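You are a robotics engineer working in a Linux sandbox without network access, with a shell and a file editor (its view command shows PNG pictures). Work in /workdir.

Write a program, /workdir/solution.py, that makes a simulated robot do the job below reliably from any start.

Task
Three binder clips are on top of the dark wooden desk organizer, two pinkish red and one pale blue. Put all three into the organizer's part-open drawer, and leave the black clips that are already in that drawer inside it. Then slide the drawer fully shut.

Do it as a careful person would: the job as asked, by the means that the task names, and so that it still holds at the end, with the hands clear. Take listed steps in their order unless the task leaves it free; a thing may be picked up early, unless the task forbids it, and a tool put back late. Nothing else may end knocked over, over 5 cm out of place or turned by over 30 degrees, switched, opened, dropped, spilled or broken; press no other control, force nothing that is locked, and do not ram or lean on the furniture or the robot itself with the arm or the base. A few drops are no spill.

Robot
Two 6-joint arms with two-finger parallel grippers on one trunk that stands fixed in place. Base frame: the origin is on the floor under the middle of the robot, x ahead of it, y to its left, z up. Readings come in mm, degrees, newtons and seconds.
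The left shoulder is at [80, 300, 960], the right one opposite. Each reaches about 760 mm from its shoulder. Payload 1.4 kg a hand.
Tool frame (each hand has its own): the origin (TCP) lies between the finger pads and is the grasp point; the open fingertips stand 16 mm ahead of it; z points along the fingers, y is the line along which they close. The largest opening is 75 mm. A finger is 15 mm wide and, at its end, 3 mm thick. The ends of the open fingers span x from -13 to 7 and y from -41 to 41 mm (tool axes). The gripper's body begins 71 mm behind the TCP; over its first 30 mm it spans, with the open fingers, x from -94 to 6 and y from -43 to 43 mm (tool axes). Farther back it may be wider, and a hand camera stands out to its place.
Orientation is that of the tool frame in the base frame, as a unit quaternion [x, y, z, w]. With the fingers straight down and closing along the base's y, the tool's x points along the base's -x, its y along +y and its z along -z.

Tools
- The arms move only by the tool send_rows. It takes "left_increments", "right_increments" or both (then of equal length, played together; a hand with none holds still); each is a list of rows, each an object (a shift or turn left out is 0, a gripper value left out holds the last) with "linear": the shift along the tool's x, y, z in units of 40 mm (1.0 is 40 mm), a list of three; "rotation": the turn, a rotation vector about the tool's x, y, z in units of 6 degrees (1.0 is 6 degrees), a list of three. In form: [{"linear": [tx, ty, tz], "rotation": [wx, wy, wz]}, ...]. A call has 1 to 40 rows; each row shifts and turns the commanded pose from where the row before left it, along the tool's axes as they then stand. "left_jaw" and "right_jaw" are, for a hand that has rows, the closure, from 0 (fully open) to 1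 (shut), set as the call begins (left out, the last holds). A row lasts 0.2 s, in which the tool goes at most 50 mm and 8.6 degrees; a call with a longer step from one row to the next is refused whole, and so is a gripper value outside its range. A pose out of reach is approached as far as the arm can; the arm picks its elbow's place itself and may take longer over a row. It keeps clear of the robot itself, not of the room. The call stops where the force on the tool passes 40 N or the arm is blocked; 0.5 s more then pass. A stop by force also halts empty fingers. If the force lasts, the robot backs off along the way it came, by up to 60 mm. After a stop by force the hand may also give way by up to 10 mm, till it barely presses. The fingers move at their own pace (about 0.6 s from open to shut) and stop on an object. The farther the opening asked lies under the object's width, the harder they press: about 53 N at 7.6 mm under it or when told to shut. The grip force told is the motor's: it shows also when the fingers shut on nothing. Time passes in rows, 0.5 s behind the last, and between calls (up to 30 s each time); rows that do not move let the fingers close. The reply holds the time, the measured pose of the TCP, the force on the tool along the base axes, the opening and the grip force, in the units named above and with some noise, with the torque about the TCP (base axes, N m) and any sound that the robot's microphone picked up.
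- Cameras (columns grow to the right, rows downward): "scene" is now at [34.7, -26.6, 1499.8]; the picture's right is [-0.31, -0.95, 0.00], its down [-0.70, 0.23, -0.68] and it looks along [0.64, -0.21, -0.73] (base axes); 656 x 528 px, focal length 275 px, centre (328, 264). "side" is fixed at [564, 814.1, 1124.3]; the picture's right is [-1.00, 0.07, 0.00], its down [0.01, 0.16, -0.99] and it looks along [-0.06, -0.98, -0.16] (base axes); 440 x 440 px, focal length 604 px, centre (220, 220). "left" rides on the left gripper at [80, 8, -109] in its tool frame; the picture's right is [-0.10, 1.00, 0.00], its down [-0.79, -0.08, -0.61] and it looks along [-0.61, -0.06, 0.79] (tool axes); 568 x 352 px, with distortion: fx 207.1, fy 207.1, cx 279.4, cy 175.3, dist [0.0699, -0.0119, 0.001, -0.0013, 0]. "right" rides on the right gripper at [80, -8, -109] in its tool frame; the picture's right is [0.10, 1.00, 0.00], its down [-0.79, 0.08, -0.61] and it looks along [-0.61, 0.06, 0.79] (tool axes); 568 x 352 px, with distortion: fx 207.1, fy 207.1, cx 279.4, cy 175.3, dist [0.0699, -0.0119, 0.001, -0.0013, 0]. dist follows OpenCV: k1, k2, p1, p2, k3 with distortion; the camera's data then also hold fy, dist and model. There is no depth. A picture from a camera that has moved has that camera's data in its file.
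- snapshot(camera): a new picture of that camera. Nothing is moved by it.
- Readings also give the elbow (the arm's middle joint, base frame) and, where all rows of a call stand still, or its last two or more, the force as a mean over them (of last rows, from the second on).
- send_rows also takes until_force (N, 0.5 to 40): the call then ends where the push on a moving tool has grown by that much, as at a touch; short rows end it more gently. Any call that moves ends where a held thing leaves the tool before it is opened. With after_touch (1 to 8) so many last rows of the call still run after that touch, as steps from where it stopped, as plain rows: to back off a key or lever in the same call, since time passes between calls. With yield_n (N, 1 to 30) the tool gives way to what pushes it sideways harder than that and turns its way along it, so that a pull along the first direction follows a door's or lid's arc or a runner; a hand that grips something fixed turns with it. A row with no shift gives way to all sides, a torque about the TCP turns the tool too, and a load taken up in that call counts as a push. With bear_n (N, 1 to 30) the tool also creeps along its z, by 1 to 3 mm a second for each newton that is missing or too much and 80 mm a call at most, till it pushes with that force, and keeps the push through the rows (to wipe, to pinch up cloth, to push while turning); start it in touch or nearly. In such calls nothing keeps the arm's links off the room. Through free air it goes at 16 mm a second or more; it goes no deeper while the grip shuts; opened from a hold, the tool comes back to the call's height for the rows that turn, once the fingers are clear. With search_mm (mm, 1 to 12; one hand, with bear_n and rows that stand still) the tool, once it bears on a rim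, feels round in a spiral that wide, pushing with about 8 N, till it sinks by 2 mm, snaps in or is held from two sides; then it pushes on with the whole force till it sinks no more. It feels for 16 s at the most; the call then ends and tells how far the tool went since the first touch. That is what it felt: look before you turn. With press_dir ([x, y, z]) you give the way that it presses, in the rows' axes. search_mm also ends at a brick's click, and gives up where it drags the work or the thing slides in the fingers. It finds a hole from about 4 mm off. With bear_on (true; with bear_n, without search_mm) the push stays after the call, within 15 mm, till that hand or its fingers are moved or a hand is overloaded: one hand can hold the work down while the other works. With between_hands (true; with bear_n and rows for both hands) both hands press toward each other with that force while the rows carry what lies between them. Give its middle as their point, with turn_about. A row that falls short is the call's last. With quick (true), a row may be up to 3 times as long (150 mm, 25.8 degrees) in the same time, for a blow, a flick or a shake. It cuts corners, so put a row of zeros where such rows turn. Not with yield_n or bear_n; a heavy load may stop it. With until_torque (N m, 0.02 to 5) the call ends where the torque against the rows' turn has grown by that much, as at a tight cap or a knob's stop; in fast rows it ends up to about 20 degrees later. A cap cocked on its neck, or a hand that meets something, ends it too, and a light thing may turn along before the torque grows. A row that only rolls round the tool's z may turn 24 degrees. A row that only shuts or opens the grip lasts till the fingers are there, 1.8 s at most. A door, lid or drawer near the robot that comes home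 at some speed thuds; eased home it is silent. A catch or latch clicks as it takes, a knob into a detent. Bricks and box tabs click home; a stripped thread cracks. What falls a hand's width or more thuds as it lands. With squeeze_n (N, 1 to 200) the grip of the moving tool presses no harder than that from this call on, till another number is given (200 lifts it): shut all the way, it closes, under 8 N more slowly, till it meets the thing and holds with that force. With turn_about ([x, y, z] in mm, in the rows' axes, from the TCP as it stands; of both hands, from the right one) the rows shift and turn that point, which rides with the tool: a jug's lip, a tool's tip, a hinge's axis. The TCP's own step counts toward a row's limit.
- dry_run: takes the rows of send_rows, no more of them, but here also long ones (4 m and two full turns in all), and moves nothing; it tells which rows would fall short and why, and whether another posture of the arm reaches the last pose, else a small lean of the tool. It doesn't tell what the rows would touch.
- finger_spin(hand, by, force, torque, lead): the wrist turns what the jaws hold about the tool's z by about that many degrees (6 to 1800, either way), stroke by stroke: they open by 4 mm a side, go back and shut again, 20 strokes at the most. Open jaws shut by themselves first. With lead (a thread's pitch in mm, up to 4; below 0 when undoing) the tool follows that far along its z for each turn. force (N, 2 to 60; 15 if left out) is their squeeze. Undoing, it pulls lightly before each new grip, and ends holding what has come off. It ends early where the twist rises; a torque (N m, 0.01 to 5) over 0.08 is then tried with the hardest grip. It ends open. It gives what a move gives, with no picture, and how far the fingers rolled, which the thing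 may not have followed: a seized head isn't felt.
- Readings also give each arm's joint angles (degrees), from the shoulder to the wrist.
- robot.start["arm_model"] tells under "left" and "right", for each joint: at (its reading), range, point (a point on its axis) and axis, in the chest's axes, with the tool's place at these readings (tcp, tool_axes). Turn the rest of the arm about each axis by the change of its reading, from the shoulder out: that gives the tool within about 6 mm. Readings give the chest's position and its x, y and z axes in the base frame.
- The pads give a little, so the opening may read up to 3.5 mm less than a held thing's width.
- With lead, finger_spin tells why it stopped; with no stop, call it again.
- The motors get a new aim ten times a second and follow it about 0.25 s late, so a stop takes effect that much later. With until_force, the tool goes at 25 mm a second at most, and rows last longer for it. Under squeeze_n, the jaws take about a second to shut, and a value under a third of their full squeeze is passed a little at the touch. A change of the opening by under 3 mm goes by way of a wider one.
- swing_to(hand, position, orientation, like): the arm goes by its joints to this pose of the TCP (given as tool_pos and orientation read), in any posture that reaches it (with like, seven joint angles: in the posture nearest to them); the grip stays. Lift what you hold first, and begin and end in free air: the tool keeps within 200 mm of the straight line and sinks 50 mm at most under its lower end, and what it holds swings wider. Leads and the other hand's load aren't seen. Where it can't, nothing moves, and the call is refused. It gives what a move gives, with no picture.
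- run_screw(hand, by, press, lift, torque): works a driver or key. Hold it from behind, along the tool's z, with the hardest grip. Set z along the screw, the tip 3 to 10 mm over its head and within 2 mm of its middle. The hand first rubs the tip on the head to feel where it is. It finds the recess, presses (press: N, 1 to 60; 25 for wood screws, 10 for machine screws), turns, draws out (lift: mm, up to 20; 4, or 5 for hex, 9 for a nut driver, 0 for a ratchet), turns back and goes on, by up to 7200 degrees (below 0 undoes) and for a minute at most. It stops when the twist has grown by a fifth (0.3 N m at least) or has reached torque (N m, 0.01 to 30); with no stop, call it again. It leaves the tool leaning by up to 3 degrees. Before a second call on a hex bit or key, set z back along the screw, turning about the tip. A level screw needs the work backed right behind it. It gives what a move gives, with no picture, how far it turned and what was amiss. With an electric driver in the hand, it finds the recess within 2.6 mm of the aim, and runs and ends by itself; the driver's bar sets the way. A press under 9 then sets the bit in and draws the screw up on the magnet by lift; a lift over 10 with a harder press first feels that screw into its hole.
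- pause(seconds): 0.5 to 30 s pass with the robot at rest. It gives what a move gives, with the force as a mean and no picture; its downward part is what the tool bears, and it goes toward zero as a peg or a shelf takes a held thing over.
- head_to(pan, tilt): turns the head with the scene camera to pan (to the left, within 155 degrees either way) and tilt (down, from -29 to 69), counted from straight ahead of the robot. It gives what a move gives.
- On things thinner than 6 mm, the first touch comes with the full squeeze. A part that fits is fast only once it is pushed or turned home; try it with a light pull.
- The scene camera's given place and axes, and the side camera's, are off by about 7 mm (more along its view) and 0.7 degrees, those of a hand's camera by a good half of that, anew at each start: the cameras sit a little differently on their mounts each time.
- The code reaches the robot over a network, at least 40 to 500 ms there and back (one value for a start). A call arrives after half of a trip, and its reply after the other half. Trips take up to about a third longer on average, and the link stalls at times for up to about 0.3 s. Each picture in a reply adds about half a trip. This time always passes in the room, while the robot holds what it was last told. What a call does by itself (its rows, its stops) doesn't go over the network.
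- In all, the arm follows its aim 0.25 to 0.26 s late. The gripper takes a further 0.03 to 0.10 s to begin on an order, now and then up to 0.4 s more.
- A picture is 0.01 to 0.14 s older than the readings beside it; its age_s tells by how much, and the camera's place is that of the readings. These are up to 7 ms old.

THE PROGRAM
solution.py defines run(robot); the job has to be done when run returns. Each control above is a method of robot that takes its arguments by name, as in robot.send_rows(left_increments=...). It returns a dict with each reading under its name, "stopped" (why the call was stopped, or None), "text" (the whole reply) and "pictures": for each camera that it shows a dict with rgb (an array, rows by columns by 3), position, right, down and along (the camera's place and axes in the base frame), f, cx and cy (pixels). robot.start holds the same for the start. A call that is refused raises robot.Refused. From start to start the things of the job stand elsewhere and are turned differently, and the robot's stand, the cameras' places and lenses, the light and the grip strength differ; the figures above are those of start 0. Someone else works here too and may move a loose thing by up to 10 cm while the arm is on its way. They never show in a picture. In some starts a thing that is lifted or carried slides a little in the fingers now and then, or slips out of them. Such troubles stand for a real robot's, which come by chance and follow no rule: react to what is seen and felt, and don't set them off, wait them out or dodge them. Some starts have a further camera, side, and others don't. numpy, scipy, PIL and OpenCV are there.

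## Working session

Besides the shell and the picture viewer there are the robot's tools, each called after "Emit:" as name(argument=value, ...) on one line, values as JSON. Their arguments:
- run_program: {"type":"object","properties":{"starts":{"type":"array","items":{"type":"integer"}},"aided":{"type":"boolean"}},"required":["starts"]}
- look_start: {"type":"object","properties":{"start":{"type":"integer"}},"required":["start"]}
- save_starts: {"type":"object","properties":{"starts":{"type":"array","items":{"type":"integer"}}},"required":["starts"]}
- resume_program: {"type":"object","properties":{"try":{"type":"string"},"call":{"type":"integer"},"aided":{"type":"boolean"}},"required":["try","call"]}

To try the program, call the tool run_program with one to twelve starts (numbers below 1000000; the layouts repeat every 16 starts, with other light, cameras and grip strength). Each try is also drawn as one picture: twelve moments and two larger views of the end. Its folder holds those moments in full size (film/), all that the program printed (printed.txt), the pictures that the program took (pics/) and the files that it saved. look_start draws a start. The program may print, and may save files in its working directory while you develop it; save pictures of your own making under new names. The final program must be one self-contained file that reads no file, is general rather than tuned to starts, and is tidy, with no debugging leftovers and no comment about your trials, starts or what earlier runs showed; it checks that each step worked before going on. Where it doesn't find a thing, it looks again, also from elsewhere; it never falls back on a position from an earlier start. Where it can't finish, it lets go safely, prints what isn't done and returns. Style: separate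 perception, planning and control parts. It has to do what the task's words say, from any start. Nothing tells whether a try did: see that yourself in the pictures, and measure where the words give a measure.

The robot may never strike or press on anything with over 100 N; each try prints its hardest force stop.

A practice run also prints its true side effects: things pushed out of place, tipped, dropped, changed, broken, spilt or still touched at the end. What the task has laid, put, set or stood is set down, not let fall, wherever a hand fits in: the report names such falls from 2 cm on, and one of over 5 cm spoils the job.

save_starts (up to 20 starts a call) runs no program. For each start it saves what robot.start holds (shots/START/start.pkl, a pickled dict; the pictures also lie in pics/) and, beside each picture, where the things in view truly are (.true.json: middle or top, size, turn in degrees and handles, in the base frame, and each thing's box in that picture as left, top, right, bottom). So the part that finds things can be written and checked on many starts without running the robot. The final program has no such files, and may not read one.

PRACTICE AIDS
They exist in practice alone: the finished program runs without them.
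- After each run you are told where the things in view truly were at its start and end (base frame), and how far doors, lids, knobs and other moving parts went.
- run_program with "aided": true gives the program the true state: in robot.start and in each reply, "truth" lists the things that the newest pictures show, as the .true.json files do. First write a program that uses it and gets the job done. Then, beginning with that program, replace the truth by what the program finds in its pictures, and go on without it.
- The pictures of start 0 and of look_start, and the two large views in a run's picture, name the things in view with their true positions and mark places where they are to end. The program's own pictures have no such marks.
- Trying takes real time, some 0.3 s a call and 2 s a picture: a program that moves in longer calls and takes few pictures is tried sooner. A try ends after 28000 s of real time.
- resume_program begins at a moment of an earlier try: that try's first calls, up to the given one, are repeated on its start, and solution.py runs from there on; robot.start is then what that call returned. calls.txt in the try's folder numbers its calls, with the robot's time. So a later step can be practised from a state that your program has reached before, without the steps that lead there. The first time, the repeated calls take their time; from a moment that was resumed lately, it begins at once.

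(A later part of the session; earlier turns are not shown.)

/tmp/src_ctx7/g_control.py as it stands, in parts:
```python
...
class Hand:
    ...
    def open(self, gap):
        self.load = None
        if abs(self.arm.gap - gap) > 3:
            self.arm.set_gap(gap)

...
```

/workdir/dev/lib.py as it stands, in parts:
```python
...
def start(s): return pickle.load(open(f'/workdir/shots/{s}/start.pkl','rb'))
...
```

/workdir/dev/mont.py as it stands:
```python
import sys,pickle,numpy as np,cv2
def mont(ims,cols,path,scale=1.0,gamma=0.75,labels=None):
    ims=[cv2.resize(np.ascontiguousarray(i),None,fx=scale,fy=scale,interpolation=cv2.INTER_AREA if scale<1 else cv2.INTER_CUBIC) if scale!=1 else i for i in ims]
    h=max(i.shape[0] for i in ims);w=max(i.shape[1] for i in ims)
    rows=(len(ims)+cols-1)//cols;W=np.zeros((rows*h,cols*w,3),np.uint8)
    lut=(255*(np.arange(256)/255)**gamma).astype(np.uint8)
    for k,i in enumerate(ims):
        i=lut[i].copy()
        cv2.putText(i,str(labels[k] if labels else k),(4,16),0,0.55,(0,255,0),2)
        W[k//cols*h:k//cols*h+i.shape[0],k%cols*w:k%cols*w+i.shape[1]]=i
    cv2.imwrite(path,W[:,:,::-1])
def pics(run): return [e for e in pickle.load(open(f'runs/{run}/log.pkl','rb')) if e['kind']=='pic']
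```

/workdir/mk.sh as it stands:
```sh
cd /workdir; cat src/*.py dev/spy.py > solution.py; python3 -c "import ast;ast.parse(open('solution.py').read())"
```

View /workdir/v/a.png

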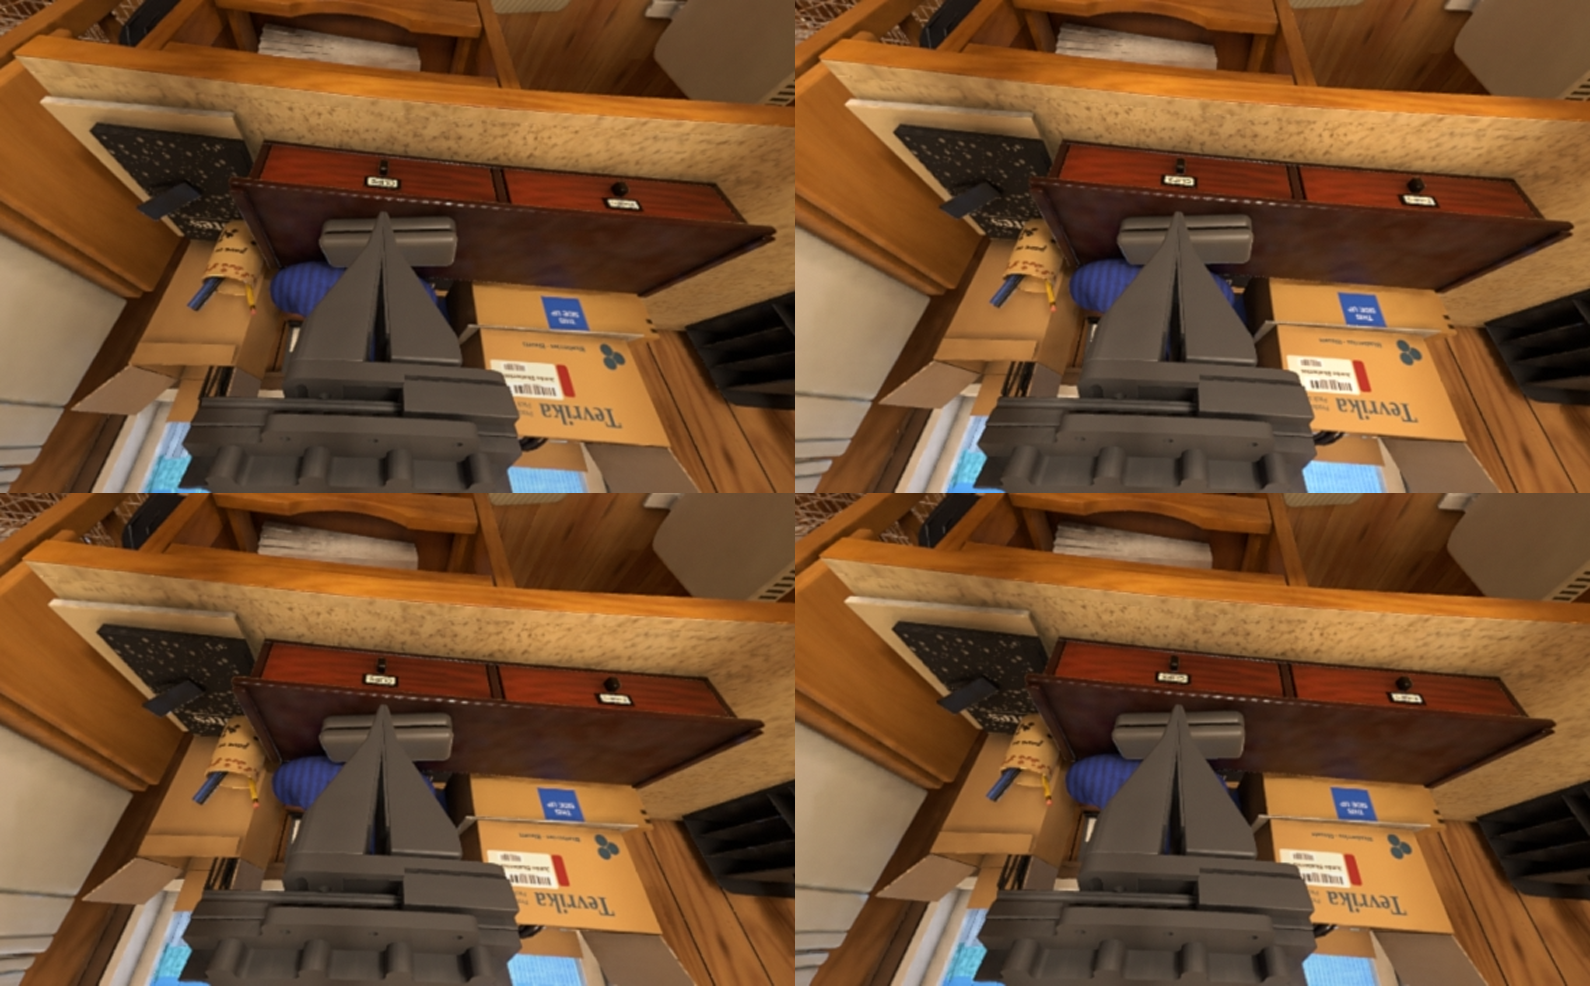

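```bash
cd /workdir; cp solution.py /tmp/final_020.py; cp -r src /tmp/src_020; cat > solution.py <<'E'
def run(robot):
    print(robot.start["text"][:600])
E
cat dev/lib.py; cat dev/spy.py
```

```text
import sys,glob,pickle,json,time; sys.path.insert(0,'/workdir/dev')
exec(''.join(open(f).read() for f in sorted(glob.glob('/workdir/src/*.py'))))
from mont import mont,pics
from kin import things
np.set_printoptions(precision=2,suppress=True,linewidth=170)
def start(s): return pickle.load(open(f'/workdir/shots/{s}/start.pkl','rb'))
def true_org(s):
    t=[t for t in things(s%16) if 'top' in t][0]['top'];return Pose(np.array([655,-23,840.])+np.array(t)-[568,-171,766],turn([0,0,-1.6]))
def draw(view,fit=None,sc=1.5,pts=None):
    im=cv2.resize(view.rgb.astype(np.uint8),None,fx=sc,fy=sc,interpolation=cv2.INTER_CUBIC)
    if fit is not None:
        for a,o in zip(fit.marks.pixels,fit.matched): cv2.circle(im,tuple(((a+.5)*sc*4-2).astype(int)),4,(0,255,0) if o else (255,0,255),-1,cv2.LINE_AA,2)
    for a in ([] if pts is None else pts): cv2.circle(im,tuple(((a+.5)*sc*4-2).astype(int)),4,(0,255,255),-1,cv2.LINE_AA,2)
    return im
def spy(run): return pickle.load(open(f'/workdir/runs/{run}/spy.pkl','rb'))
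def views(run):
    out=[]
    for name,kw,r in spy(run):
        if name=='view':
            v=View(r['pictures'][kw['side']]);v.pose=Pose(*kw['pose']);v.info=kw;v.truth=r.get('truth')
            if 'inc' in kw: v.inc=Pose(*kw['inc']);v.cover([x.placed(v.inc) for x in hand_solids(kw['gap'])],3)
            out.append(v)
    return out
def prism(l,mat='red'): return Solid([(x,y,z) for x in (-l/2,l/2) for y,z in ((-10.75,0),(10.75,0),(-.6,18.3),(.6,18.3))],mat,part='clip')
def true_clips(s):
    O=true_org(s).inverse();out=[]
    for t in things(s%16):
        if t['name']=='binder clip' and t['centre'][2]>830: out.append(('red' if t['size'][0]>36 else 'blue',Pose(O(t['centre'])*[1,1,0],turn([0,0,t['yaw']+1.6]))))
    for x,y,a in ((-90,-180.6,-8),(-90,-60.5,-88),(-70,-120,-48),(-69,-240,32)): out.append(('black',Pose((x,y,-74),turn([0,0,a]))))
    return out
SUR=(100,101,102,103,106,107,110,113)
KIND=dict(red=RED,blue=BLUE,black=BLACK,grey=CASE)
def vscene(v):
    i=v.info;sc=Scene(Pose(*i['org']),i['op']);sc.things=[Thing(KIND[c],Pose(p,R),d) for c,p,R,d in i['things']];return sc
def drawv(v,sc=1.5,marks=True,things=True):
    im=cv2.resize(v.rgb.astype(np.uint8),None,fx=sc,fy=sc,interpolation=cv2.INTER_CUBIC);P=lambda a:tuple(((a+.5)*sc*4-2).astype(int))
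    if marks:
        for a,o in zip(*v.info['marks']): cv2.circle(im,P(a),4,(0,255,0) if o else (255,0,255),-1,cv2.LINE_AA,2)
    T=vscene(v).things if things else []
    if v.info['load'] and things: c,p,R=v.info['load'];T.append(Thing(KIND[c],Pose(*v.info['tool'])@Pose(p,R)))
    for t in T:
        if v.pose.inverse()(t.middle)[2]<30: continue
        so=Solid(t.kind.corners,'x');segs=list(so.corners[so.edges[:,:2]])+list(t.kind.wires)
        if t.kind is CASE: b=Solid.box((-82,82),(-31,31),(0,40),'x');segs=list(b.corners[b.edges[:,:2]])
        for s in segs:
            a,b=v.pixels(t.pose(s));cv2.line(im,P(a),P(b),dict(red=(255,255,0),blue=(0,255,255),black=(255,255,255),grey=(255,128,0))[t.kind.colour],1,cv2.LINE_AA,2)
    return im
def run_org(run):
    return true_org(int(run.split('start')[1]))
def tclips(v,O):
    """true clips: centre (O frame), length, yaw, tilt"""
    return [(O.inverse()(t['centre']),t['size'][0],t['yaw']+1.6,t['tilt']) for t in v.truth if t['name']=='binder clip']
def allruns(pat): return sorted(f.split('/')[-2] for p in pat for f in glob.glob(f'/workdir/runs/{p}*/spy.pkl'))
HAT=Solid([(*c,z) for c in [[25,-266],[72,-313],[165,-313],[25,-106],[84,-47],[165,-47]] for z in (5,80)],'grey',5)


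import pickle,time,traceback
LOG=[];TR=open('trace.txt','w')
np.set_printoptions(precision=1,suppress=True,linewidth=200)
def say(*a): print(*a,file=TR,flush=True)
def hd(P): z=P.R[:,2];return '%s h%.0f t%.0f'%(P.p,np.degrees(np.arctan2(z[1],z[0])),np.degrees(np.arccos(-z[2])))
def th(t): return '%s%s%s y%.0f d%.1f'%(t.kind.colour[:3],t.pose.p.round().astype(int),'' if t.pose.R[2,2]>.9 else 'LYING',heading_of(t.pose.R[:,0]),t.doubt)
class Spy:
    def __init__(s,robot): s._r=robot;s.start=robot.start;s.Refused=robot.Refused;LOG.append(('start',{},robot.start));s.n=0
    def __getattr__(s,name):
        f=getattr(s._r,name)
        def call(**kw):
            s.n+=1
            try: r=f(**kw)
            except s.Refused as e: LOG.append((name,kw,('refused',str(e))));say('REFUSED',e);raise
            LOG.append((name,kw,r))
            if r.get('stopped'): say('STOPPED',r['stopped'])
            t=r.get('text','')
            for w in ('thud','click','sound'):
                if w in t: say('SOUND',t[max(0,t.index(w)-40):t.index(w)+80].replace('\n',' '));break
            return r
        return call
def _wrap(cls,name,after):
    f=getattr(cls,name)
    def g(s,*a,**k):
        t=time.process_time()
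        try: r=f(s,*a,**k)
        except Trouble as e: say('  TROUBLE in',name,e);raise
        after(s,r,a,k,time.process_time()-t);return r
    setattr(cls,name,g)
_look=Hand.look;_fit=Locator.fit;LAST={}
def _f(s,*a,**k): LAST['fit']=_fit(s,*a,**k);return LAST['fit']
Locator.fit=_f
def _things(sc): return [(t.kind.colour,t.pose.p,t.pose.R,t.doubt) for t in sc.things]
def look(s,**kw):
    p0=s.pose;n=len(LOG);l0=s.load
    try: v=_look(s,**kw)
    except Trouble as e: say('  LOOK FAILED',s.side,'log',n);LOG.append(('badview',dict(side=s.side),LOG[n][2]));raise
    c=v.pose;P=s.pose;f=LAST['fit']
    v.log=dict(side=s.side,gap=s.arm.gap,inc=(s.in_camera.p,s.in_camera.R),pose=(c.p,c.R),op=s.scene.opening,support=f.support(),tool=(P.p,P.R),
        load=None if s.load is None else (s.load.kind.colour,s.load.pose.p,s.load.pose.R),marks=(f.marks.pixels,f.matched),org=(s.scene.organizer.p,s.scene.organizer.R),things=_things(s.scene))
    LOG.append(('view',v.log,LOG[n][2]))
    say('V%d'%(sum(e[0]=='view' for e in LOG)-1),s.side,hd(P),'sup %.2f/%d op %.1f'%(f.support(),len(f.marks),s.scene.opening),'corr',P.p-p0.p,'' if not kw else 'load NOFIT' if l0 is s.load else 'load %s'%(s.load.middle-l0.middle))
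    return v
Hand.look=look
def _upd(s,r,a,k,t):
    if hasattr(a[0],'log'): a[0].log['things']=_things(s)
    say('     |',', '.join(th(t) for t in r))
_wrap(Scene,'update',_upd)
_wrap(Job,'close_in',lambda s,r,a,k,t:say('  close_in shift',r.p-a[2].p))
_wrap(Hand,'arrive',lambda s,r,a,k,t:r or say('  NOT ARRIVED'))
_wrap(Job,'free_hand',lambda s,r,a,k,t:say('  freed'))
_wrap(Job,'stow_clips',lambda s,r,a,k,t:say('STOWED',', '.join(th(t) for t in s.scene.things)))
_wrap(Job,'shut_drawer',lambda s,r,a,k,t:say('SHUT'))
_wrap(Hand,'follow',lambda s,r,a,k,t:say('   go',len(a[0]),hd(s.pose),'err',s.pose.p-a[0].p[-1],'gap %.1f'%s.arm.gap))
_wrap(Hand,'grip',lambda s,r,a,k,t:say('  GRIP gap %.1f'%s.arm.gap,hd(s.pose)))
_wrap(Hand,'open',lambda s,r,a,k,t:say('  open %.0f -> %.1f'%(a[0],s.arm.gap),hd(s.pose)))
_wrap(Job,'find_scene',lambda s,r,a,k,t:say('scene',s.scene.organizer.p,'op %.0f'%s.scene.opening,', '.join(th(t) for t in s.scene.things),'hat',[(h.corners.min(0).round(),h.corners.max(0).round()) for h in s.scene.hat]))
_wrap(Job,'setting_near',lambda s,r,a,k,t:say('  setting',hd(r),'clear %.1f'%clearance(Pose.row([r]),a[0].planner.checks(a[0].arm.gap+12,s.scene.obstacles(),a[0].load,a[1][0,2]))[0],'fall %.1f'%(Thing(a[0].load.kind,r@a[0].load.pose).level-a[1][0,2])))
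_ct=choose_transfer
def choose_transfer(scene,*a):
    say('SCENE',', '.join(th(t) for t in scene.things));t=time.process_time();w=_ct(scene,*a)
    say('PLAN',w.side,th(w.clip),w.grasp.hold,hd(w.grasp.tool),'%.1f'%w.grasp.cost,'->',hd(w.setting),'%.1f'%w.cost,'%.0fs'%(time.process_time()-t));return w
_run=run
def run(robot):
    try: _run(Spy(robot))
    except Exception: say(traceback.format_exc());print(traceback.format_exc()[-300:])
    finally: pickle.dump(LOG,open('spy.pkl','wb'))
```

Emit:
resume_program(try="020_start258", call=82)

```text
start 258: the program ran to its end; ended at 327 s after 0 calls; force stops 0; side effects: none; picture: runs/021_start258/film.png
truly, at the start (base frame, mm): binder clip middle [698.0, 284.0, 858.0], turned -138.0 degrees; clip drawer top [568.0, -121.0, 766.0], turned -92.0 degrees; binder clip middle [618.0, 220.0, 858.0], turned 175.0 degrees; binder clip middle [681.0, 151.0, 858.0], turned 37.0 degrees; clip drawer middle [539.0, -120.0, 782.0], slid to 80.0 (shut 0.0, open 110.0); binder clip middle [579.0, -211.0, 784.0], turned 30.0 degrees; binder clip middle [560.0, -151.0, 784.0], turned -10.0 degrees; staple remover middle [641.0, -407.0, 800.0], turned -160.0 degrees; binder clip middle [582.0, -91.0, 784.0], turned -50.0 degrees; composition book middle [665.0, -375.0, 770.0], turned -91.0 degrees; spiral notebook middle [660.0, -392.0, 756.0], turned -88.0 degrees; glasses case lid middle [607.0, -77.0, 870.0], turned to -0.0 degrees (shut 0.0, open 100.0); glasses case middle [607.0, -77.0, 850.0], turned -88.0 degrees; binder clip middle [563.0, -31.0, 784.0], turned -90.0 degrees; pen middle [731.0, -358.0, 849.0], turned -107.0 degrees; pencil middle [736.0, -325.0, 853.0], turned -83.0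 degrees
truly, at the end (base frame, mm): binder clip middle [600.0, -21.0, 784.0], turned -99.0 degrees; binder clip middle [620.0, -67.0, 784.0], turned 176.0 degrees; binder clip middle [614.0, -108.0, 784.0], turned 86.0 degrees; clip drawer middle [619.0, -122.0, 782.0], slid to 0.0 (shut 0.0, open 110.0); glasses case lid middle [621.0, -108.0, 870.0], turned to -0.0 degrees (shut 0.0, open 100.0); glasses case middle [621.0, -108.0, 850.0], turned -81.0 degrees; binder clip middle [640.0, -153.0, 784.0], turned -10.0 degrees; binder clip middle [643.0, -33.0, 784.0], turned -90.0 degrees; binder clip middle [662.0, -93.0, 784.0], turned -50.0 degrees; binder clip middle [659.0, -213.0, 784.0], turned 30.0 degrees; desk organizer middle [655.0, 27.0, 798.0], turned -91.0 degrees; knitted hat middle [762.0, -152.0, 876.0]; pencil middle [736.0, -325.0, 853.0], turned -83.0 degrees; staple remover middle [641.0, -407.0, 800.0], turned -160.0 degrees; pen middle [731.0, -358.0, 849.0], turned -107.0 degrees; composition book middle [665.0, -375.0, 770.0], turned -91.0 degrees
truly, parts that move: clip drawer slides from 0 (shut) to 110 (open) mm: 80 at the start, -0 to 80 on the way, 0 at the end; glasses case lid turns from 0 (shut) to 100 (open) degrees: -0 at the start, -0 to -0 on the way, -0 at the end; stamp drawer slides from 0 (shut) to 110 (open) mm: 0 at the start, 0 to 0 on the way, 0 at the end; berry box wall-side flap turns from -88 (shut) to 175 (open) degrees: 22 at the start, 22 to 22 on the way, 22 at the end; writing board slides from 0 (shut) to 300 (open) mm: 0 at the start, 0 to 0 on the way, 0 at the end; berry box rear flap turns from -88 (shut) to 175 (open) degrees: -0 at the start, -0 to -0 on the way, -0 at the end
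time_s: 327.2
left_tool_pos: [297.0, 420.0, 1019.5]
left_orientation: [-0.173, 0.981, 0.015, 0.082]
left_force: [1.0, -0.2, -0.1]
left_moment: [0.03, -0.02, 0.04]
left_finger_gap: 27.9
left_grasp_force: 0.0
left_joint angles: [-26.5, 0.0, 0.0, 94.7, 75.8, 88.9, -6.4]
left_elbow: [79.3, 310.9, 1223.9]
right_tool_pos: [417.2, -108.2, 998.3]
right_orientation: [-0.01, 0.979, 0.021, 0.204]
right_force: [2.6, -0.5, -0.9]
right_moment: [-0.03, -0.02, 0.03]
right_finger_gap: 0.0
right_grasp_force: 41.8
right_joint angles: [29.2, 17.7, 0.0, 80.3, 60.0, 99.0, 26.3]
right_elbow: [144.9, -253.4, 1213.6]
```

```bash
cd /workdir; cp /tmp/final_020.py solution.py; python3 - <<'E'
import cv2, numpy as np,glob
fs=sorted(f for f in glob.glob('runs/020_start258/pics/*.png') if 'left' in f or 'right' in f)[2:22]
ims=[]
for f in fs:
    i=cv2.resize(cv2.imread(f),None,fx=.7,fy=.7,interpolation=cv2.INTER_AREA);i=np.clip(255*(i/255.)**.75,0,255).astype(np.uint8);cv2.putText(i,f.split('/')[-1][:-4],(5,18),0,.6,(0,255,255),2);ims.append(i)
cv2.imwrite('v/a.png',np.vstack([np.hstack(ims[k:k+4]) for k in range(0,20,4)]))
E
head -70 runs/020_start258/calls.txt | grep snapshot | tr '\n' ';'
```

```text
6 7.0 s snapshot;8 20.8 s snapshot;10 36.1 s snapshot;13 50.9 s snapshot;17 70.1 s snapshot;19 76.0 s snapshot;24 92.2 s snapshot;26 106.6 s snapshot;31 115.9 s snapshot;35 135.4 s snapshot;37 141.1 s snapshot;42 158.9 s snapshot;44 170.9 s snapshot;49 181.1 s snapshot;53 209.5 s snapshot;55 216.1 s snapshot;60 234.2 s snapshot;62 245.6 s snapshot;67 256.9 s snapshot;70 270.6 s snapshot;
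```

View /workdir/v/a.png

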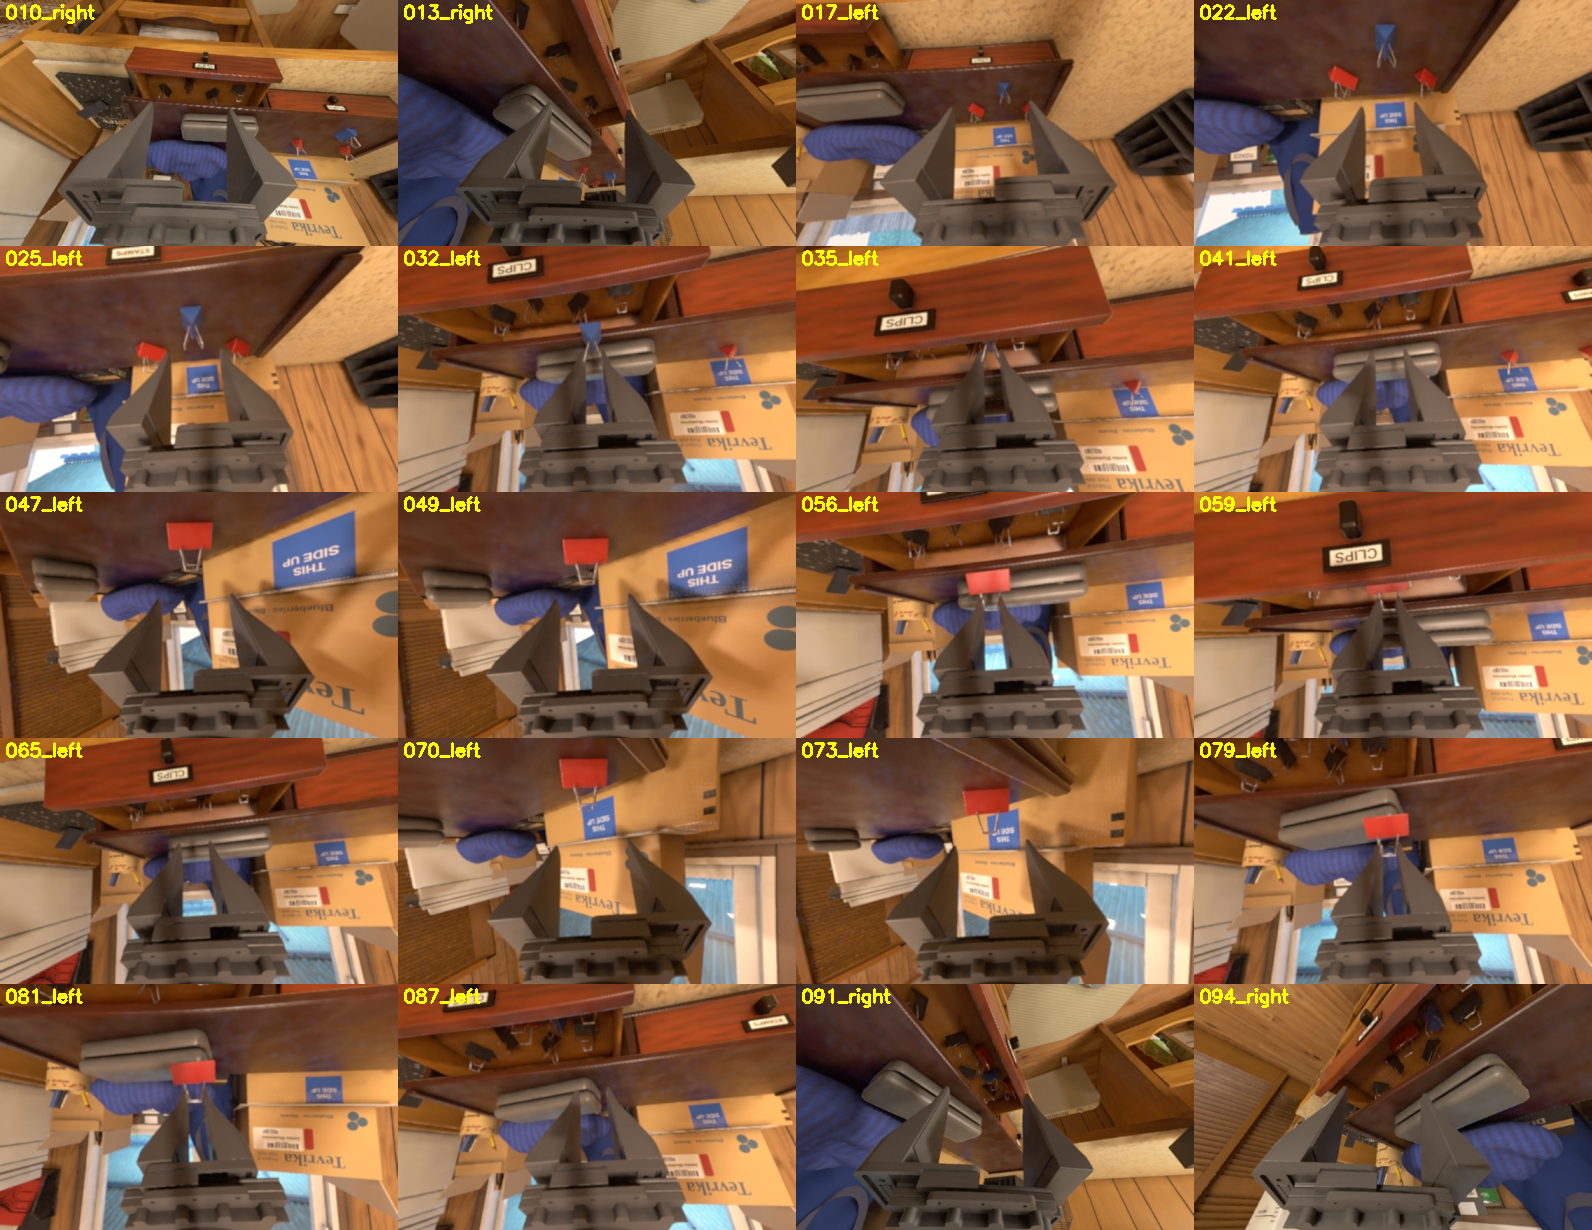

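```bash
cd /workdir; sh mk.sh; cat src/f_planning.py
```

```text
# ======================================================================================
# Planning
# ======================================================================================

LEAST_SPARE, LEAST_CLEARANCE, AMPLE_CLEARANCE = 2.0, 2.0, 14.0
TILTS = steps(20, 65, 5)
RELEASE_PLAY = 12.0
RELAY_COST = 5.0


def clearance(poses, checks, thinning=1, ample=AMPLE_CLEARANCE):
    """For each of a row of poses, how near it comes to anything, up to an ample distance.

    Each check is a set of points that the pose carries and the solids that these must clear."""
    least = np.full(len(poses), ample)
    for points, solids in checks:
        world = poses(points[::thinning]).reshape(-1, 3)
        gaps = np.full(len(world), ample)
        for solid in solids:
            low, high = solid.corners.min(0) - solid.radius - ample, solid.corners.max(0) + solid.radius + ample
            near = np.flatnonzero(world[:, 2] < high[2])
            for axis in (0, 1):
                near = near[(world[near, axis] > low[axis]) & (world[near, axis] < high[axis])]
            gaps[near] = np.minimum(gaps[near], solid.gap(world[near]))
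        least = np.minimum(least, gaps.reshape(len(poses), -1).min(1))
    return least


def tightness(gaps):
    """The cost of passing things so closely."""
    return ((AMPLE_CLEARANCE - gaps) / 6) ** 2 + (np.maximum(6 - gaps, 0) / 1.5) ** 2


def refined(bounds, exact, batch):
    """Exact costs of the candidates whose lower bounds leave them a chance, and inf for the others."""
    totals, order = np.full(len(bounds), np.inf), np.argsort(bounds)
    for first in range(0, len(order), batch):
        chosen = order[first:first + batch]
        chosen = chosen[bounds[chosen] < totals.min() + 0.5]
        if not len(chosen):
            break
        totals[chosen] = exact(chosen)
    return totals


def heading_of(direction):
    return np.degrees(np.arctan2(direction[..., 1], direction[..., 0]))


def backed(pose, height, back=0.3):
    """The pose raised by the height and drawn back toward the wrist by a share of that."""
    return pose.shifted(height * (UP - back * unit((pose.R[..., 2] - pose.R[..., 0]) * [1, 1, 0])))


def as_held(tool, clip):
    """The clip in the tool's frame once the closing fingers have squared and centred it."""
    held = tool.inverse() @ clip.pose
    axis = held.R[:, np.abs(held.R[1]).argmax()]
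    held = Pose(R=turn(np.degrees(np.cross(axis * np.sign(axis[1]), (0, 1, 0))))) @ held
    return Thing(clip.kind, held.shifted(held((0, 0, clip.kind.size[2] / 2)) * [0, -1, 0]))


def holds(clip):
    """The ways to hold a clip: its axis along which the fingers close, its width there, the height
    on it that they pinch, the place along the tool's z that they pinch it with, and a cost."""
    if clip.pose.R[2, 2] > 0.9:
        return [(1, 19.0, 30, 5, 0.0), (1, 19.0, 32, 10, 0.8), (0, 16.0, 34, 10, 0.8)]
    ways = [(0, clip.kind.size[0], 7, 9, 0.0), (1, 19.0, 30, 9, 0.3), (2, 35.5, 18, 9, 0.7)]
    return [way for way in ways if abs(clip.pose.R[2, way[0]]) < 0.5]


def squarely_held(kind, gap):
    """Whether fingers that stopped at the gap have a clip by its handles or by two faces, not by a corner."""
    length, width, height = kind.size
    return gap < width + 2 or min(abs(gap - length), abs(gap - height)) < 3.5


@dataclass
class Grasp:
    hold: tuple
    tool: Pose
    gap: float
    width: float
    cost: float


@dataclass
class Transfer:
    """One hand's way of taking a clip and setting it down on one of the spots."""
    side: str
    clip: Thing
    grasp: Grasp
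    spots: np.ndarray
    setting: Pose
    cost: float


class Planner:
    """Finds poses and routes for one hand that it can reach and that keep it clear of things."""

    def __init__(self, scene, calibration, camera):
        self.scene, self.calibration, self.camera = scene, calibration, camera
        self.linkage = calibration.linkage
        self.shoulder = self.linkage.root.p
        self.failed_grasps = []

    def spare(self, poses):
        return self.linkage.spare(self.calibration.reading(poses, rounds=1))

    def strain(self, poses):
        """The cost of working near the arm's limits at the poses and just above them."""
        spare = np.minimum(self.spare(poses), self.spare(backed(poses, 40)))
        costs = (np.maximum(40 - spare, 0) / 22) ** 2 + (np.maximum(14 - spare, 0) / 4) ** 2
        return np.where(spare < LEAST_SPARE, np.inf, costs)

    def within_reach(self, pose):
        """The pose, drawn toward the shoulder as far as need be."""
        poses = Pose(pose.p + steps(0, 250, 5)[:, None] * unit((self.shoulder - pose.p) * [1, 1, 0]), [pose.R] * 51)
        return poses[int(np.minimum(self.spare(poses), 25).argmax())]

    def checks(self, gap, solids, load=None, level=-np.inf):
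        """What the hand must clear, and what its load must clear above the level that it rests on."""
        checks = [(hand_points(gap, self.camera), solids)]
        if load is not None:
            walls = [solid for solid in solids if solid.corners[:, 2].max() + solid.radius > level + 1]
            checks.append((load.pose(load.kind.hull_points()), walls))
        return checks

    def cheapest(self, poses, costs, checks):
        """The costs of the poses with strain and tightness added; inf for those that have no chance."""
        def exact(chosen):
            totals = costs[chosen] + self.strain(poses[chosen])
            fit = np.isfinite(totals)
            if fit.any():
                gaps = clearance(poses[chosen[fit]], checks)
                totals[fit] += np.where(gaps < LEAST_CLEARANCE, np.inf, tightness(gaps))
            return totals

        gaps = clearance(poses, checks, thinning=15)
        return refined(np.where(gaps < LEAST_CLEARANCE, np.inf, costs + tightness(gaps)), exact, 250)

    def grasps(self, clip, solids, near=None):
        """The best grasp for each way of holding the clip, best first; near is a tool pose to keep to."""
        found = []
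        for hold in holds(clip):
            axis, width, height, depth, extra = hold
            closing = clip.pose.R[:, axis]
            side, askew, tilt = grid((-90, 90), steps(-30, 30, 5), steps(20, 65, 2.5)).T
            axes = tool_axes(heading_of(closing) + side + askew, tilt)
            poses = Pose(clip.pose((0, 0, height)) - axes @ ((depth - 19) / 3, 0, depth), axes)
            gap = min(OPEN_GAP, clip.kind.size[axis] + 28)
            poses = poses.shifted(np.maximum(clip.level + 4 - poses(finger_tips(gap))[..., 2].min(1), 0)[:, None] * UP)
            costs = extra + (askew / 13) ** 2 + ((tilt - 33) / 20) ** 2
            costs += 2 * sum(tool.way_to(poses) < 100 for tool in self.failed_grasps)
            if near is not None:
                costs += np.minimum(near.way_to(poses) / 60, 3)
            costs = self.cheapest(poses, costs, self.checks(gap, solids) + self.checks(width, solids))
            if np.isfinite(costs.min()):
                found.append(Grasp(hold, poses[costs.argmin()], gap, width, costs.min()))
        return sorted(found, key=lambda grasp: grasp.cost)

    def settings(self, load, gap, spots, solids, preference):
        """Tool poses that set the load down on the spots, best first, with their costs.

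        The preference gives a cost for each of a row of tool poses."""
        headings = 3 * round(heading_of(spots.mean(0) - self.shoulder) / 3) + steps(-45, 45, 9)
        heading, tilt, spot, fall = grid(headings, TILTS, np.arange(len(spots)), (3, 7, 11)).T
        turned = Pose(np.zeros((len(tilt), 3)), tool_axes(heading, tilt))
        clips = turned @ load.pose
        corners = np.vstack([load.kind.corners, load.kind.wires.reshape(-1, 3)])
        foot = np.c_[clips(corners.mean(0)[None])[:, 0, :2], clips(corners)[..., 2].min(1)]
        poses = turned.shifted(spots[spot.astype(int)] - foot + fall[:, None] * UP)
        aslant = np.degrees(np.arccos(np.abs(clips.R[:, 2]).max(1).clip(0, 1)))
        poses, costs = poses[aslant < 28], ((aslant / 20) ** 2 + (fall - 3) ** 2 / 12)[aslant < 28]
        if len(costs):
            costs = self.cheapest(poses, costs + preference(poses), self.checks(gap, solids, load, spots[0, 2]))
        order = np.argsort(costs)[:np.isfinite(costs).sum()]
        return poses[order], costs[order]

    def push(self):
        """The pose at which the shut fingers have just shut the drawer, from beside its knob."""
        heading, tilt, aside, height = grid(steps(-20, 20, 10), steps(50, 70, 5), (-40, -30, 30, 40), (-46, -52)).T
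        turned = Pose(np.zeros((len(tilt), 3)), tool_axes(heading, tilt))
        tips = turned(finger_tips(0))
        foremost = tips[np.arange(len(tips)), tips[..., 0].argmax(1)]
        poses = turned.shifted(np.c_[0 * aside + FRONT_X, DRAWER_Y + aside, height] - foremost)
        starts = poses.shifted((-self.scene.opening - 25, 0, 0))
        costs = (heading / 15) ** 2 + ((tilt - 60) / 15) ** 2 + self.strain(starts)
        solids = [solid for solid in self.scene.furniture(0) if solid.part == "body"] + OUT_OF_BOUNDS
        costs = self.cheapest(poses, costs, self.checks(0, solids))
        if not np.isfinite(costs.min()):
            raise Trouble("the drawer's front is out of reach")
        return poses[costs.argmin()]


class Router:
    """Finds a hand's way: up from its start, across by its joints, and down to its goal."""

    HEIGHTS, BACKS = steps(0, 150, 7.5), np.array([0, 0.15, 0.3, 0.45, 0.65, 0.9])
    STOPS = np.array([0, 2, 4, 6, 8, 10, 12, 15, 20])
    DETOURS = np.array([(-80, 0, 0), (-40, 0, 0), (30, 0, 0), (60, 0, 0), (-40, 0, 50)])
    # Places above the corner where the top and the open drawer meet.
    GATES = np.array([(-78, 20, 60), (-78, 0, 85), (-90, -15, 85), (-100, 0, 60), (-60, -10, 100)])

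    def __init__(self, planner, checks, laden):
        self.planner, self.checks, self.laden = planner, checks, laden
        self.calibration, self.linkage = planner.calibration, planner.linkage

    def toll(self, poses, thinning=1):
        """The cost of a mm of way at each pose. A load is kept low and over surfaces that would catch it."""
        toll = 0.004 + tightness(clearance(poses, self.checks, thinning)) / 30
        if self.laden:
            toll += 0.1 * ~self.planner.scene.sheltered(poses.p) + 0.0003 * np.maximum(poses.p[:, 2] - 30, 0)
        return toll

    def climbs(self, pose):
        """For each stop height the cheapest climb from the pose (a row of poses), and its cost."""
        back, height = grid(self.BACKS, self.HEIGHTS).T
        poses = backed(Pose.row([pose] * len(back)), height[:, None], back[:, None])
        tolls = np.where(self.planner.spare(poses) < 0, np.inf, self.toll(poses) * self.HEIGHTS[1] * np.hypot(1, back))
        costs = np.where(height > 0, tolls, 0).reshape(len(self.BACKS), -1).cumsum(1)[:, self.STOPS]
        firsts = costs.argmin(0) * len(self.HEIGHTS)
        return [poses[first:first + stop + 1] for first, stop in zip(firsts, self.STOPS)], costs.min(0)

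    def climb(self, pose, height):
        """The cheapest climb from the pose by the height, or as far as the arm reaches."""
        paths, costs = self.climbs(pose)
        return paths[np.flatnonzero(np.isfinite(costs) & (self.HEIGHTS[self.STOPS] <= height))[-1]]

    def joints(self, poses):
        return self.linkage.joints(self.calibration.reading(poses, rounds=3))

    def sweep(self, knots, count):
        """Poses along the moves through each set of three knots (joint angles), count for each half."""
        shares = np.arange(count)[:, None] / count
        joints = np.concatenate([knots[:, k, None] * (1 - shares) + knots[:, k + 1, None] * shares for k in (0, 1)]
                                + [knots[:, 2:]], 1)
        return self.calibration.true(self.linkage.pose(joints.reshape(-1, 6)))

    def sweep_costs(self, knots, count, thinning):
        poses = self.sweep(knots, count)
        lengths = np.r_[poses[:-1].way_to(poses[1:]), 0].reshape(len(knots), -1)[:, :-1]
        tolls = self.toll(poses, thinning).reshape(len(knots), -1)
        return (lengths * (tolls[:, 1:] + tolls[:, :-1]) / 2).sum(1)

    def vias(self, tops, ends):
        """Rows of poses that may be passed between the tops and the ends."""
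        twists = tops.twist_to(ends)
        for detour in self.DETOURS:
            yield tops.nudged(twists / 2).shifted(detour)
        for gate in self.GATES if self.laden else []:
            before, after = (np.linalg.norm(poses.p - gate, axis=1, keepdims=True) for poses in (tops, ends))
            yield Pose(gate + 0 * tops.p, tops.nudged(twists * before / (before + after)).R)

    def route(self, start, goal, short):
        """The way as a dense row of poses; it ends on the descent, so much higher than the goal."""
        (ups, up_costs), (downs, down_costs) = self.climbs(start), self.climbs(goal)
        last = int(min(short, self.HEIGHTS[self.STOPS[np.isfinite(down_costs)].max()]) / self.HEIGHTS[1])
        down_costs[self.STOPS < last] = np.inf
        up, down = grid(np.flatnonzero(np.isfinite(up_costs)), np.flatnonzero(np.isfinite(down_costs))).astype(int).T
        tops, ends = Pose.row([ups[k][-1] for k in up]), Pose.row([downs[k][-1] for k in down])
        first, final = self.joints(tops), self.joints(ends)
        knots, costs = [np.stack([first, (first + final) / 2, final], 1)], [up_costs[up] + down_costs[down]]
        for vias in self.vias(tops, ends) if start.way_to(goal) > 120 else []:
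            knots.append(np.stack([first, self.joints(vias), final], 1))
            costs.append(np.where(self.planner.spare(vias) < 6, np.inf, costs[0] + 0.2))
        knots, costs = np.concatenate(knots), np.concatenate(costs)
        best = refined(costs + self.sweep_costs(knots, 5, 9),
                       lambda chosen: costs[chosen] + self.sweep_costs(knots[chosen], 14, 1), 12).argmin()
        climb, descent = ups[up[best % len(up)]], downs[down[best % len(up)]]
        path = Pose.row([climb, self.sweep(knots[best][None], 60), descent[last:][::-1]])
        ends = clearance(Pose.row([start, goal]), self.checks)
        if clearance(path, self.checks).min() < min(ends.min(), LEAST_CLEARANCE) - 3:
            raise Trouble("there is no free way for the hand")
        return path

    def paced(self, path):
        """The path thinned to one pose a row, with shorter steps where there is little room and at its end."""
        path = Pose.row([path[0], path])
        along = np.r_[0, np.cumsum(path[:-1].way_to(path[1:]))]
        strides = np.interp(clearance(path, self.checks, 2, ample=35.0), (4, 14, 35), (6, 13, 30))
        strides = (strides + 0.3 * np.abs(along - along[:, None])).min(1)
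        stops = [along[-1]]
        while stops[-1] > 0:
            stops.append(stops[-1] - min(np.interp(stops[-1], along, strides), 1 + 0.45 * (along[-1] - stops[-1])))
        places = np.interp(stops[-2::-1] or stops, along, np.arange(len(path)))
        before = np.minimum(places.astype(int), len(path) - 2)
        return path[before].nudged((places - before)[:, None] * path[before].twist_to(path[before + 1]))


def ways_to_drawer(side, planner, clip, solids):
    """The hand's transfers of the clip straight into the drawer, whose far end it uses first."""
    spots = planner.scene.drawer_spots()
    far_end = DRAWER_Y - DRAWER_HALF
    for grasp in planner.grasps(clip, solids):
        poses, costs = planner.settings(as_held(grasp.tool, clip), grasp.width + RELEASE_PLAY, spots, solids,
                                        lambda tools: (tools.p[:, 1] - far_end) / 200)
        if len(costs):
            yield Transfer(side, clip, grasp, spots, poses[0], grasp.cost + costs[0])


def ways_to_other_hand(side, planner, taker, clip, solids):
    """The hand's transfers of the clip to a place on the top from which the taker can fetch it."""
    spots = grid(steps(-65, -20, 15), steps(0, 90, 15), [0])
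    for grasp in planner.grasps(clip, solids):
        load = as_held(grasp.tool, clip)

        def handiness(tools):
            askew = wrap(heading_of(tools.R[..., 1]) - heading_of(tools.p - taker.shoulder), 90)
            return np.linalg.norm((tools.p - taker.shoulder)[:, :2], axis=1) / 25 + (askew / 20) ** 2

        poses, costs = planner.settings(load, grasp.width + RELEASE_PLAY, spots, solids, handiness)
        for tool, cost in list(zip(poses, costs - handiness(poses)))[:40:8]:
            for onward in taker.grasps(at_rest(tool, load, 0), solids)[:1]:
                yield Transfer(side, clip, grasp, spots, tool, grasp.cost + cost + onward.cost + RELAY_COST)


def at_rest(tool, load, level):
    """The load as it comes to rest on the level when the tool lets go of it."""
    pose = tool @ load.pose
    upmost = pose.R[:, np.abs(pose.R[2]).argmax()]
    rested = Thing(load.kind, Pose(pose.p, turn(np.degrees(np.cross(upmost * np.sign(upmost[2]), UP))) @ pose.R))
    return replace(rested, pose=rested.pose.shifted((level - rested.level) * UP))


def choose_transfer(scene, planners, clips):
    """The best transfer for the clip that is easiest to grasp among those that have one."""
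    def ease(clip):
        return min([grasp.cost for planner in planners.values()
                    for grasp in planner.grasps(clip, scene.obstacles(clip))], default=np.inf)

    for clip in sorted(clips, key=ease):
        solids = scene.obstacles(clip)
        ways = [way for side, planner in planners.items() for way in ways_to_drawer(side, planner, clip, solids)]
        if min([way.cost for way in ways], default=np.inf) > RELAY_COST + 1:
            ways += ways_to_other_hand("left", planners["left"], planners["right"], clip, solids)
        if ways:
            return min(ways, key=lambda way: way.cost)
    raise Trouble("no hand has a way to move the clips that are left")
```

Emit:
run_program(starts=[258], aided=true)

```text
start 258: the program ran to its end; ended at 375 s after 104 calls; force stops 0; side effects: none; picture: runs/022_start258/film.png
truly, at the start (base frame, mm): binder clip middle [698.0, 284.0, 858.0], turned -138.0 degrees; clip drawer top [568.0, -121.0, 766.0], turned -92.0 degrees; binder clip middle [618.0, 220.0, 858.0], turned 175.0 degrees; binder clip middle [681.0, 151.0, 858.0], turned 37.0 degrees; clip drawer middle [539.0, -120.0, 782.0], slid to 80.0 (shut 0.0, open 110.0); binder clip middle [579.0, -211.0, 784.0], turned 30.0 degrees; binder clip middle [560.0, -151.0, 784.0], turned -10.0 degrees; staple remover middle [641.0, -407.0, 800.0], turned -160.0 degrees; binder clip middle [582.0, -91.0, 784.0], turned -50.0 degrees; composition book middle [665.0, -375.0, 770.0], turned -91.0 degrees; spiral notebook middle [660.0, -392.0, 756.0], turned -88.0 degrees; glasses case lid middle [607.0, -77.0, 870.0], turned to -0.0 degrees (shut 0.0, open 100.0); glasses case middle [607.0, -77.0, 850.0],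 turned -88.0 degrees; binder clip middle [563.0, -31.0, 784.0], turned -90.0 degrees; pen middle [731.0, -358.0, 849.0], turned -107.0 degrees; pencil middle [736.0, -325.0, 853.0], turned -83.0 degrees
truly, at the end (base frame, mm): binder clip middle [613.0, -192.0, 784.0], turned -178.0 degrees; binder clip middle [611.0, -25.0, 784.0], turned 172.0 degrees; binder clip middle [623.0, -80.0, 784.0], turned 85.0 degrees; clip drawer middle [619.0, -122.0, 782.0], slid to 0.0 (shut 0.0, open 110.0); staple remover middle [641.0, -407.0, 800.0], turned -160.0 degrees
truly, parts that move: clip drawer slides from 0 (shut) to 110 (open) mm: 80 at the start, -0 to 80 on the way, 0 at the end; glasses case lid turns from 0 (shut) to 100 (open) degrees: -0 at the start, -0 to -0 on the way, -0 at the end; stamp drawer slides from 0 (shut) to 110 (open) mm: 0 at the start, 0 to 0 on the way, 0 at the end; berry box wall-side flap turns from -88 (shut) to 175 (open) degrees: 22 at the start, 22 to 22 on the way, 22 at the end; writing board slides from 0 (shut) to 300 (open) mm: 0 at the start, 0 to 0 on the way, 0 at the end; berry box rear flap turns from -88 (shut) to 175 (open) degrees: -0 at the start, -0 to -0 on the way, -0 at the end
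Done: the three clips are in the drawer and it is shut.
```

```bash
cd /workdir; cat runs/020_start258/pics/079_left.json | head -c 1200; echo; python3 - <<'E'
import json,glob,numpy as np
np.set_printoptions(precision=2,suppress=True)
for f in sorted(glob.glob('runs/020_start258/pics/0[2-9]*_left.json')):
    j=json.load(open(f));print(f[-13:],np.array(j['position']),np.array(j['along']),np.array(j['right']))
E
ls runs/020_start258/film; sed -n 50,70p runs/020_start258/calls.txt
```

```text
{"position": [417.5, 2.6, 953.9], "right": [0.1663, 0.9851, 0.0429], "down": [0.2235, -0.08, 0.9714], "along": [0.9604, -0.1519, -0.2335], "f": 207.1, "cx": 279.4, "cy": 175.3, "fy": 207.1, "dist": [0.0699, -0.0119, 0.001, -0.0013, 0], "model": "radial", "age_s": 0.027}
022_left.json [487.1 227.9 986. ] [ 0.95 -0.04 -0.32] [0.06 1.   0.06]
025_left.json [486.9 238.  942.5] [ 0.94 -0.11 -0.32] [0.13 0.99 0.06]
032_left.json [398.1 -42.5 918.7] [ 0.95 -0.16 -0.25] [0.19 0.98 0.07]
035_left.json [402.2 -36.9 883.7] [ 0.93 -0.16 -0.34] [0.19 0.98 0.06]
041_left.json [382.7 -34.3 943. ] [ 0.93 -0.17 -0.33] [0.19 0.98 0.05]
047_left.json [586.6 262.1 917.4] [ 0.66 -0.75  0.03] [0.74 0.66 0.08]
049_left.json [586.3 259.4 900.6] [ 0.68 -0.73  0.04] [0.73 0.68 0.09]
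056_left.json [395.  -78.6 902.5] [ 0.98 -0.17 -0.07] [0.18 0.98 0.08]
059_left.json [399.9 -79.6 863.6] [ 0.97 -0.16 -0.16] [0.18 0.98 0.07]
065_left.json [351.9 -74.7 918.8] [ 0.97 -0.17 -0.16] [0.18 0.98 0.07]
070_left.json [594.7 384.7 914.2] [ 0.74 -0.67  0.09] [0.66 0.74 0.1 ]
073_left.json [599.4 391.2 884.4] [ 0.69 -0.72  0.13] [0.71 0.7  0.09]
079_left.json [417.5   2.6 953.9] [ 0.96 -0.15 -0.23] [0.17 0.99 0.04]
081_left.json [433.9 -13.9 932.1] [ 0.98 -0.16 -0.11] [ 0.16  0.99 -0.01]
087_left.json [403.2   2.7 946.3] [ 0.93 -0.16 -0.33] [0.19 0.98 0.05]
00_0s.png
01_21s.png
02_65s.png
03_92s.png
04_127s.png
05_159s.png
06_181s.png
07_234s.png
08_282s.png
09_334s.png
10_402s.png
11_456s.png
50 200.8 s send_rows
51 202.9 s send_rows
52 209.4 s send_rows
53 209.5 s snapshot
54 215.9 s send_rows
55 216.1 s snapshot
56 219.6 s send_rows
57 220.4 s send_rows
58 224.8 s send_rows
59 234.1 s send_rows
60 234.2 s snapshot
61 245.5 s send_rows
62 245.6 s snapshot
63 251.5 s send_rows
64 252.3 s send_rows
65 253.7 s send_rows
66 256.8 s send_rows
67 256.9 s snapshot
68 265.2 s send_rows
69 270.5 s send_rows
70 270.6 s snapshot
```

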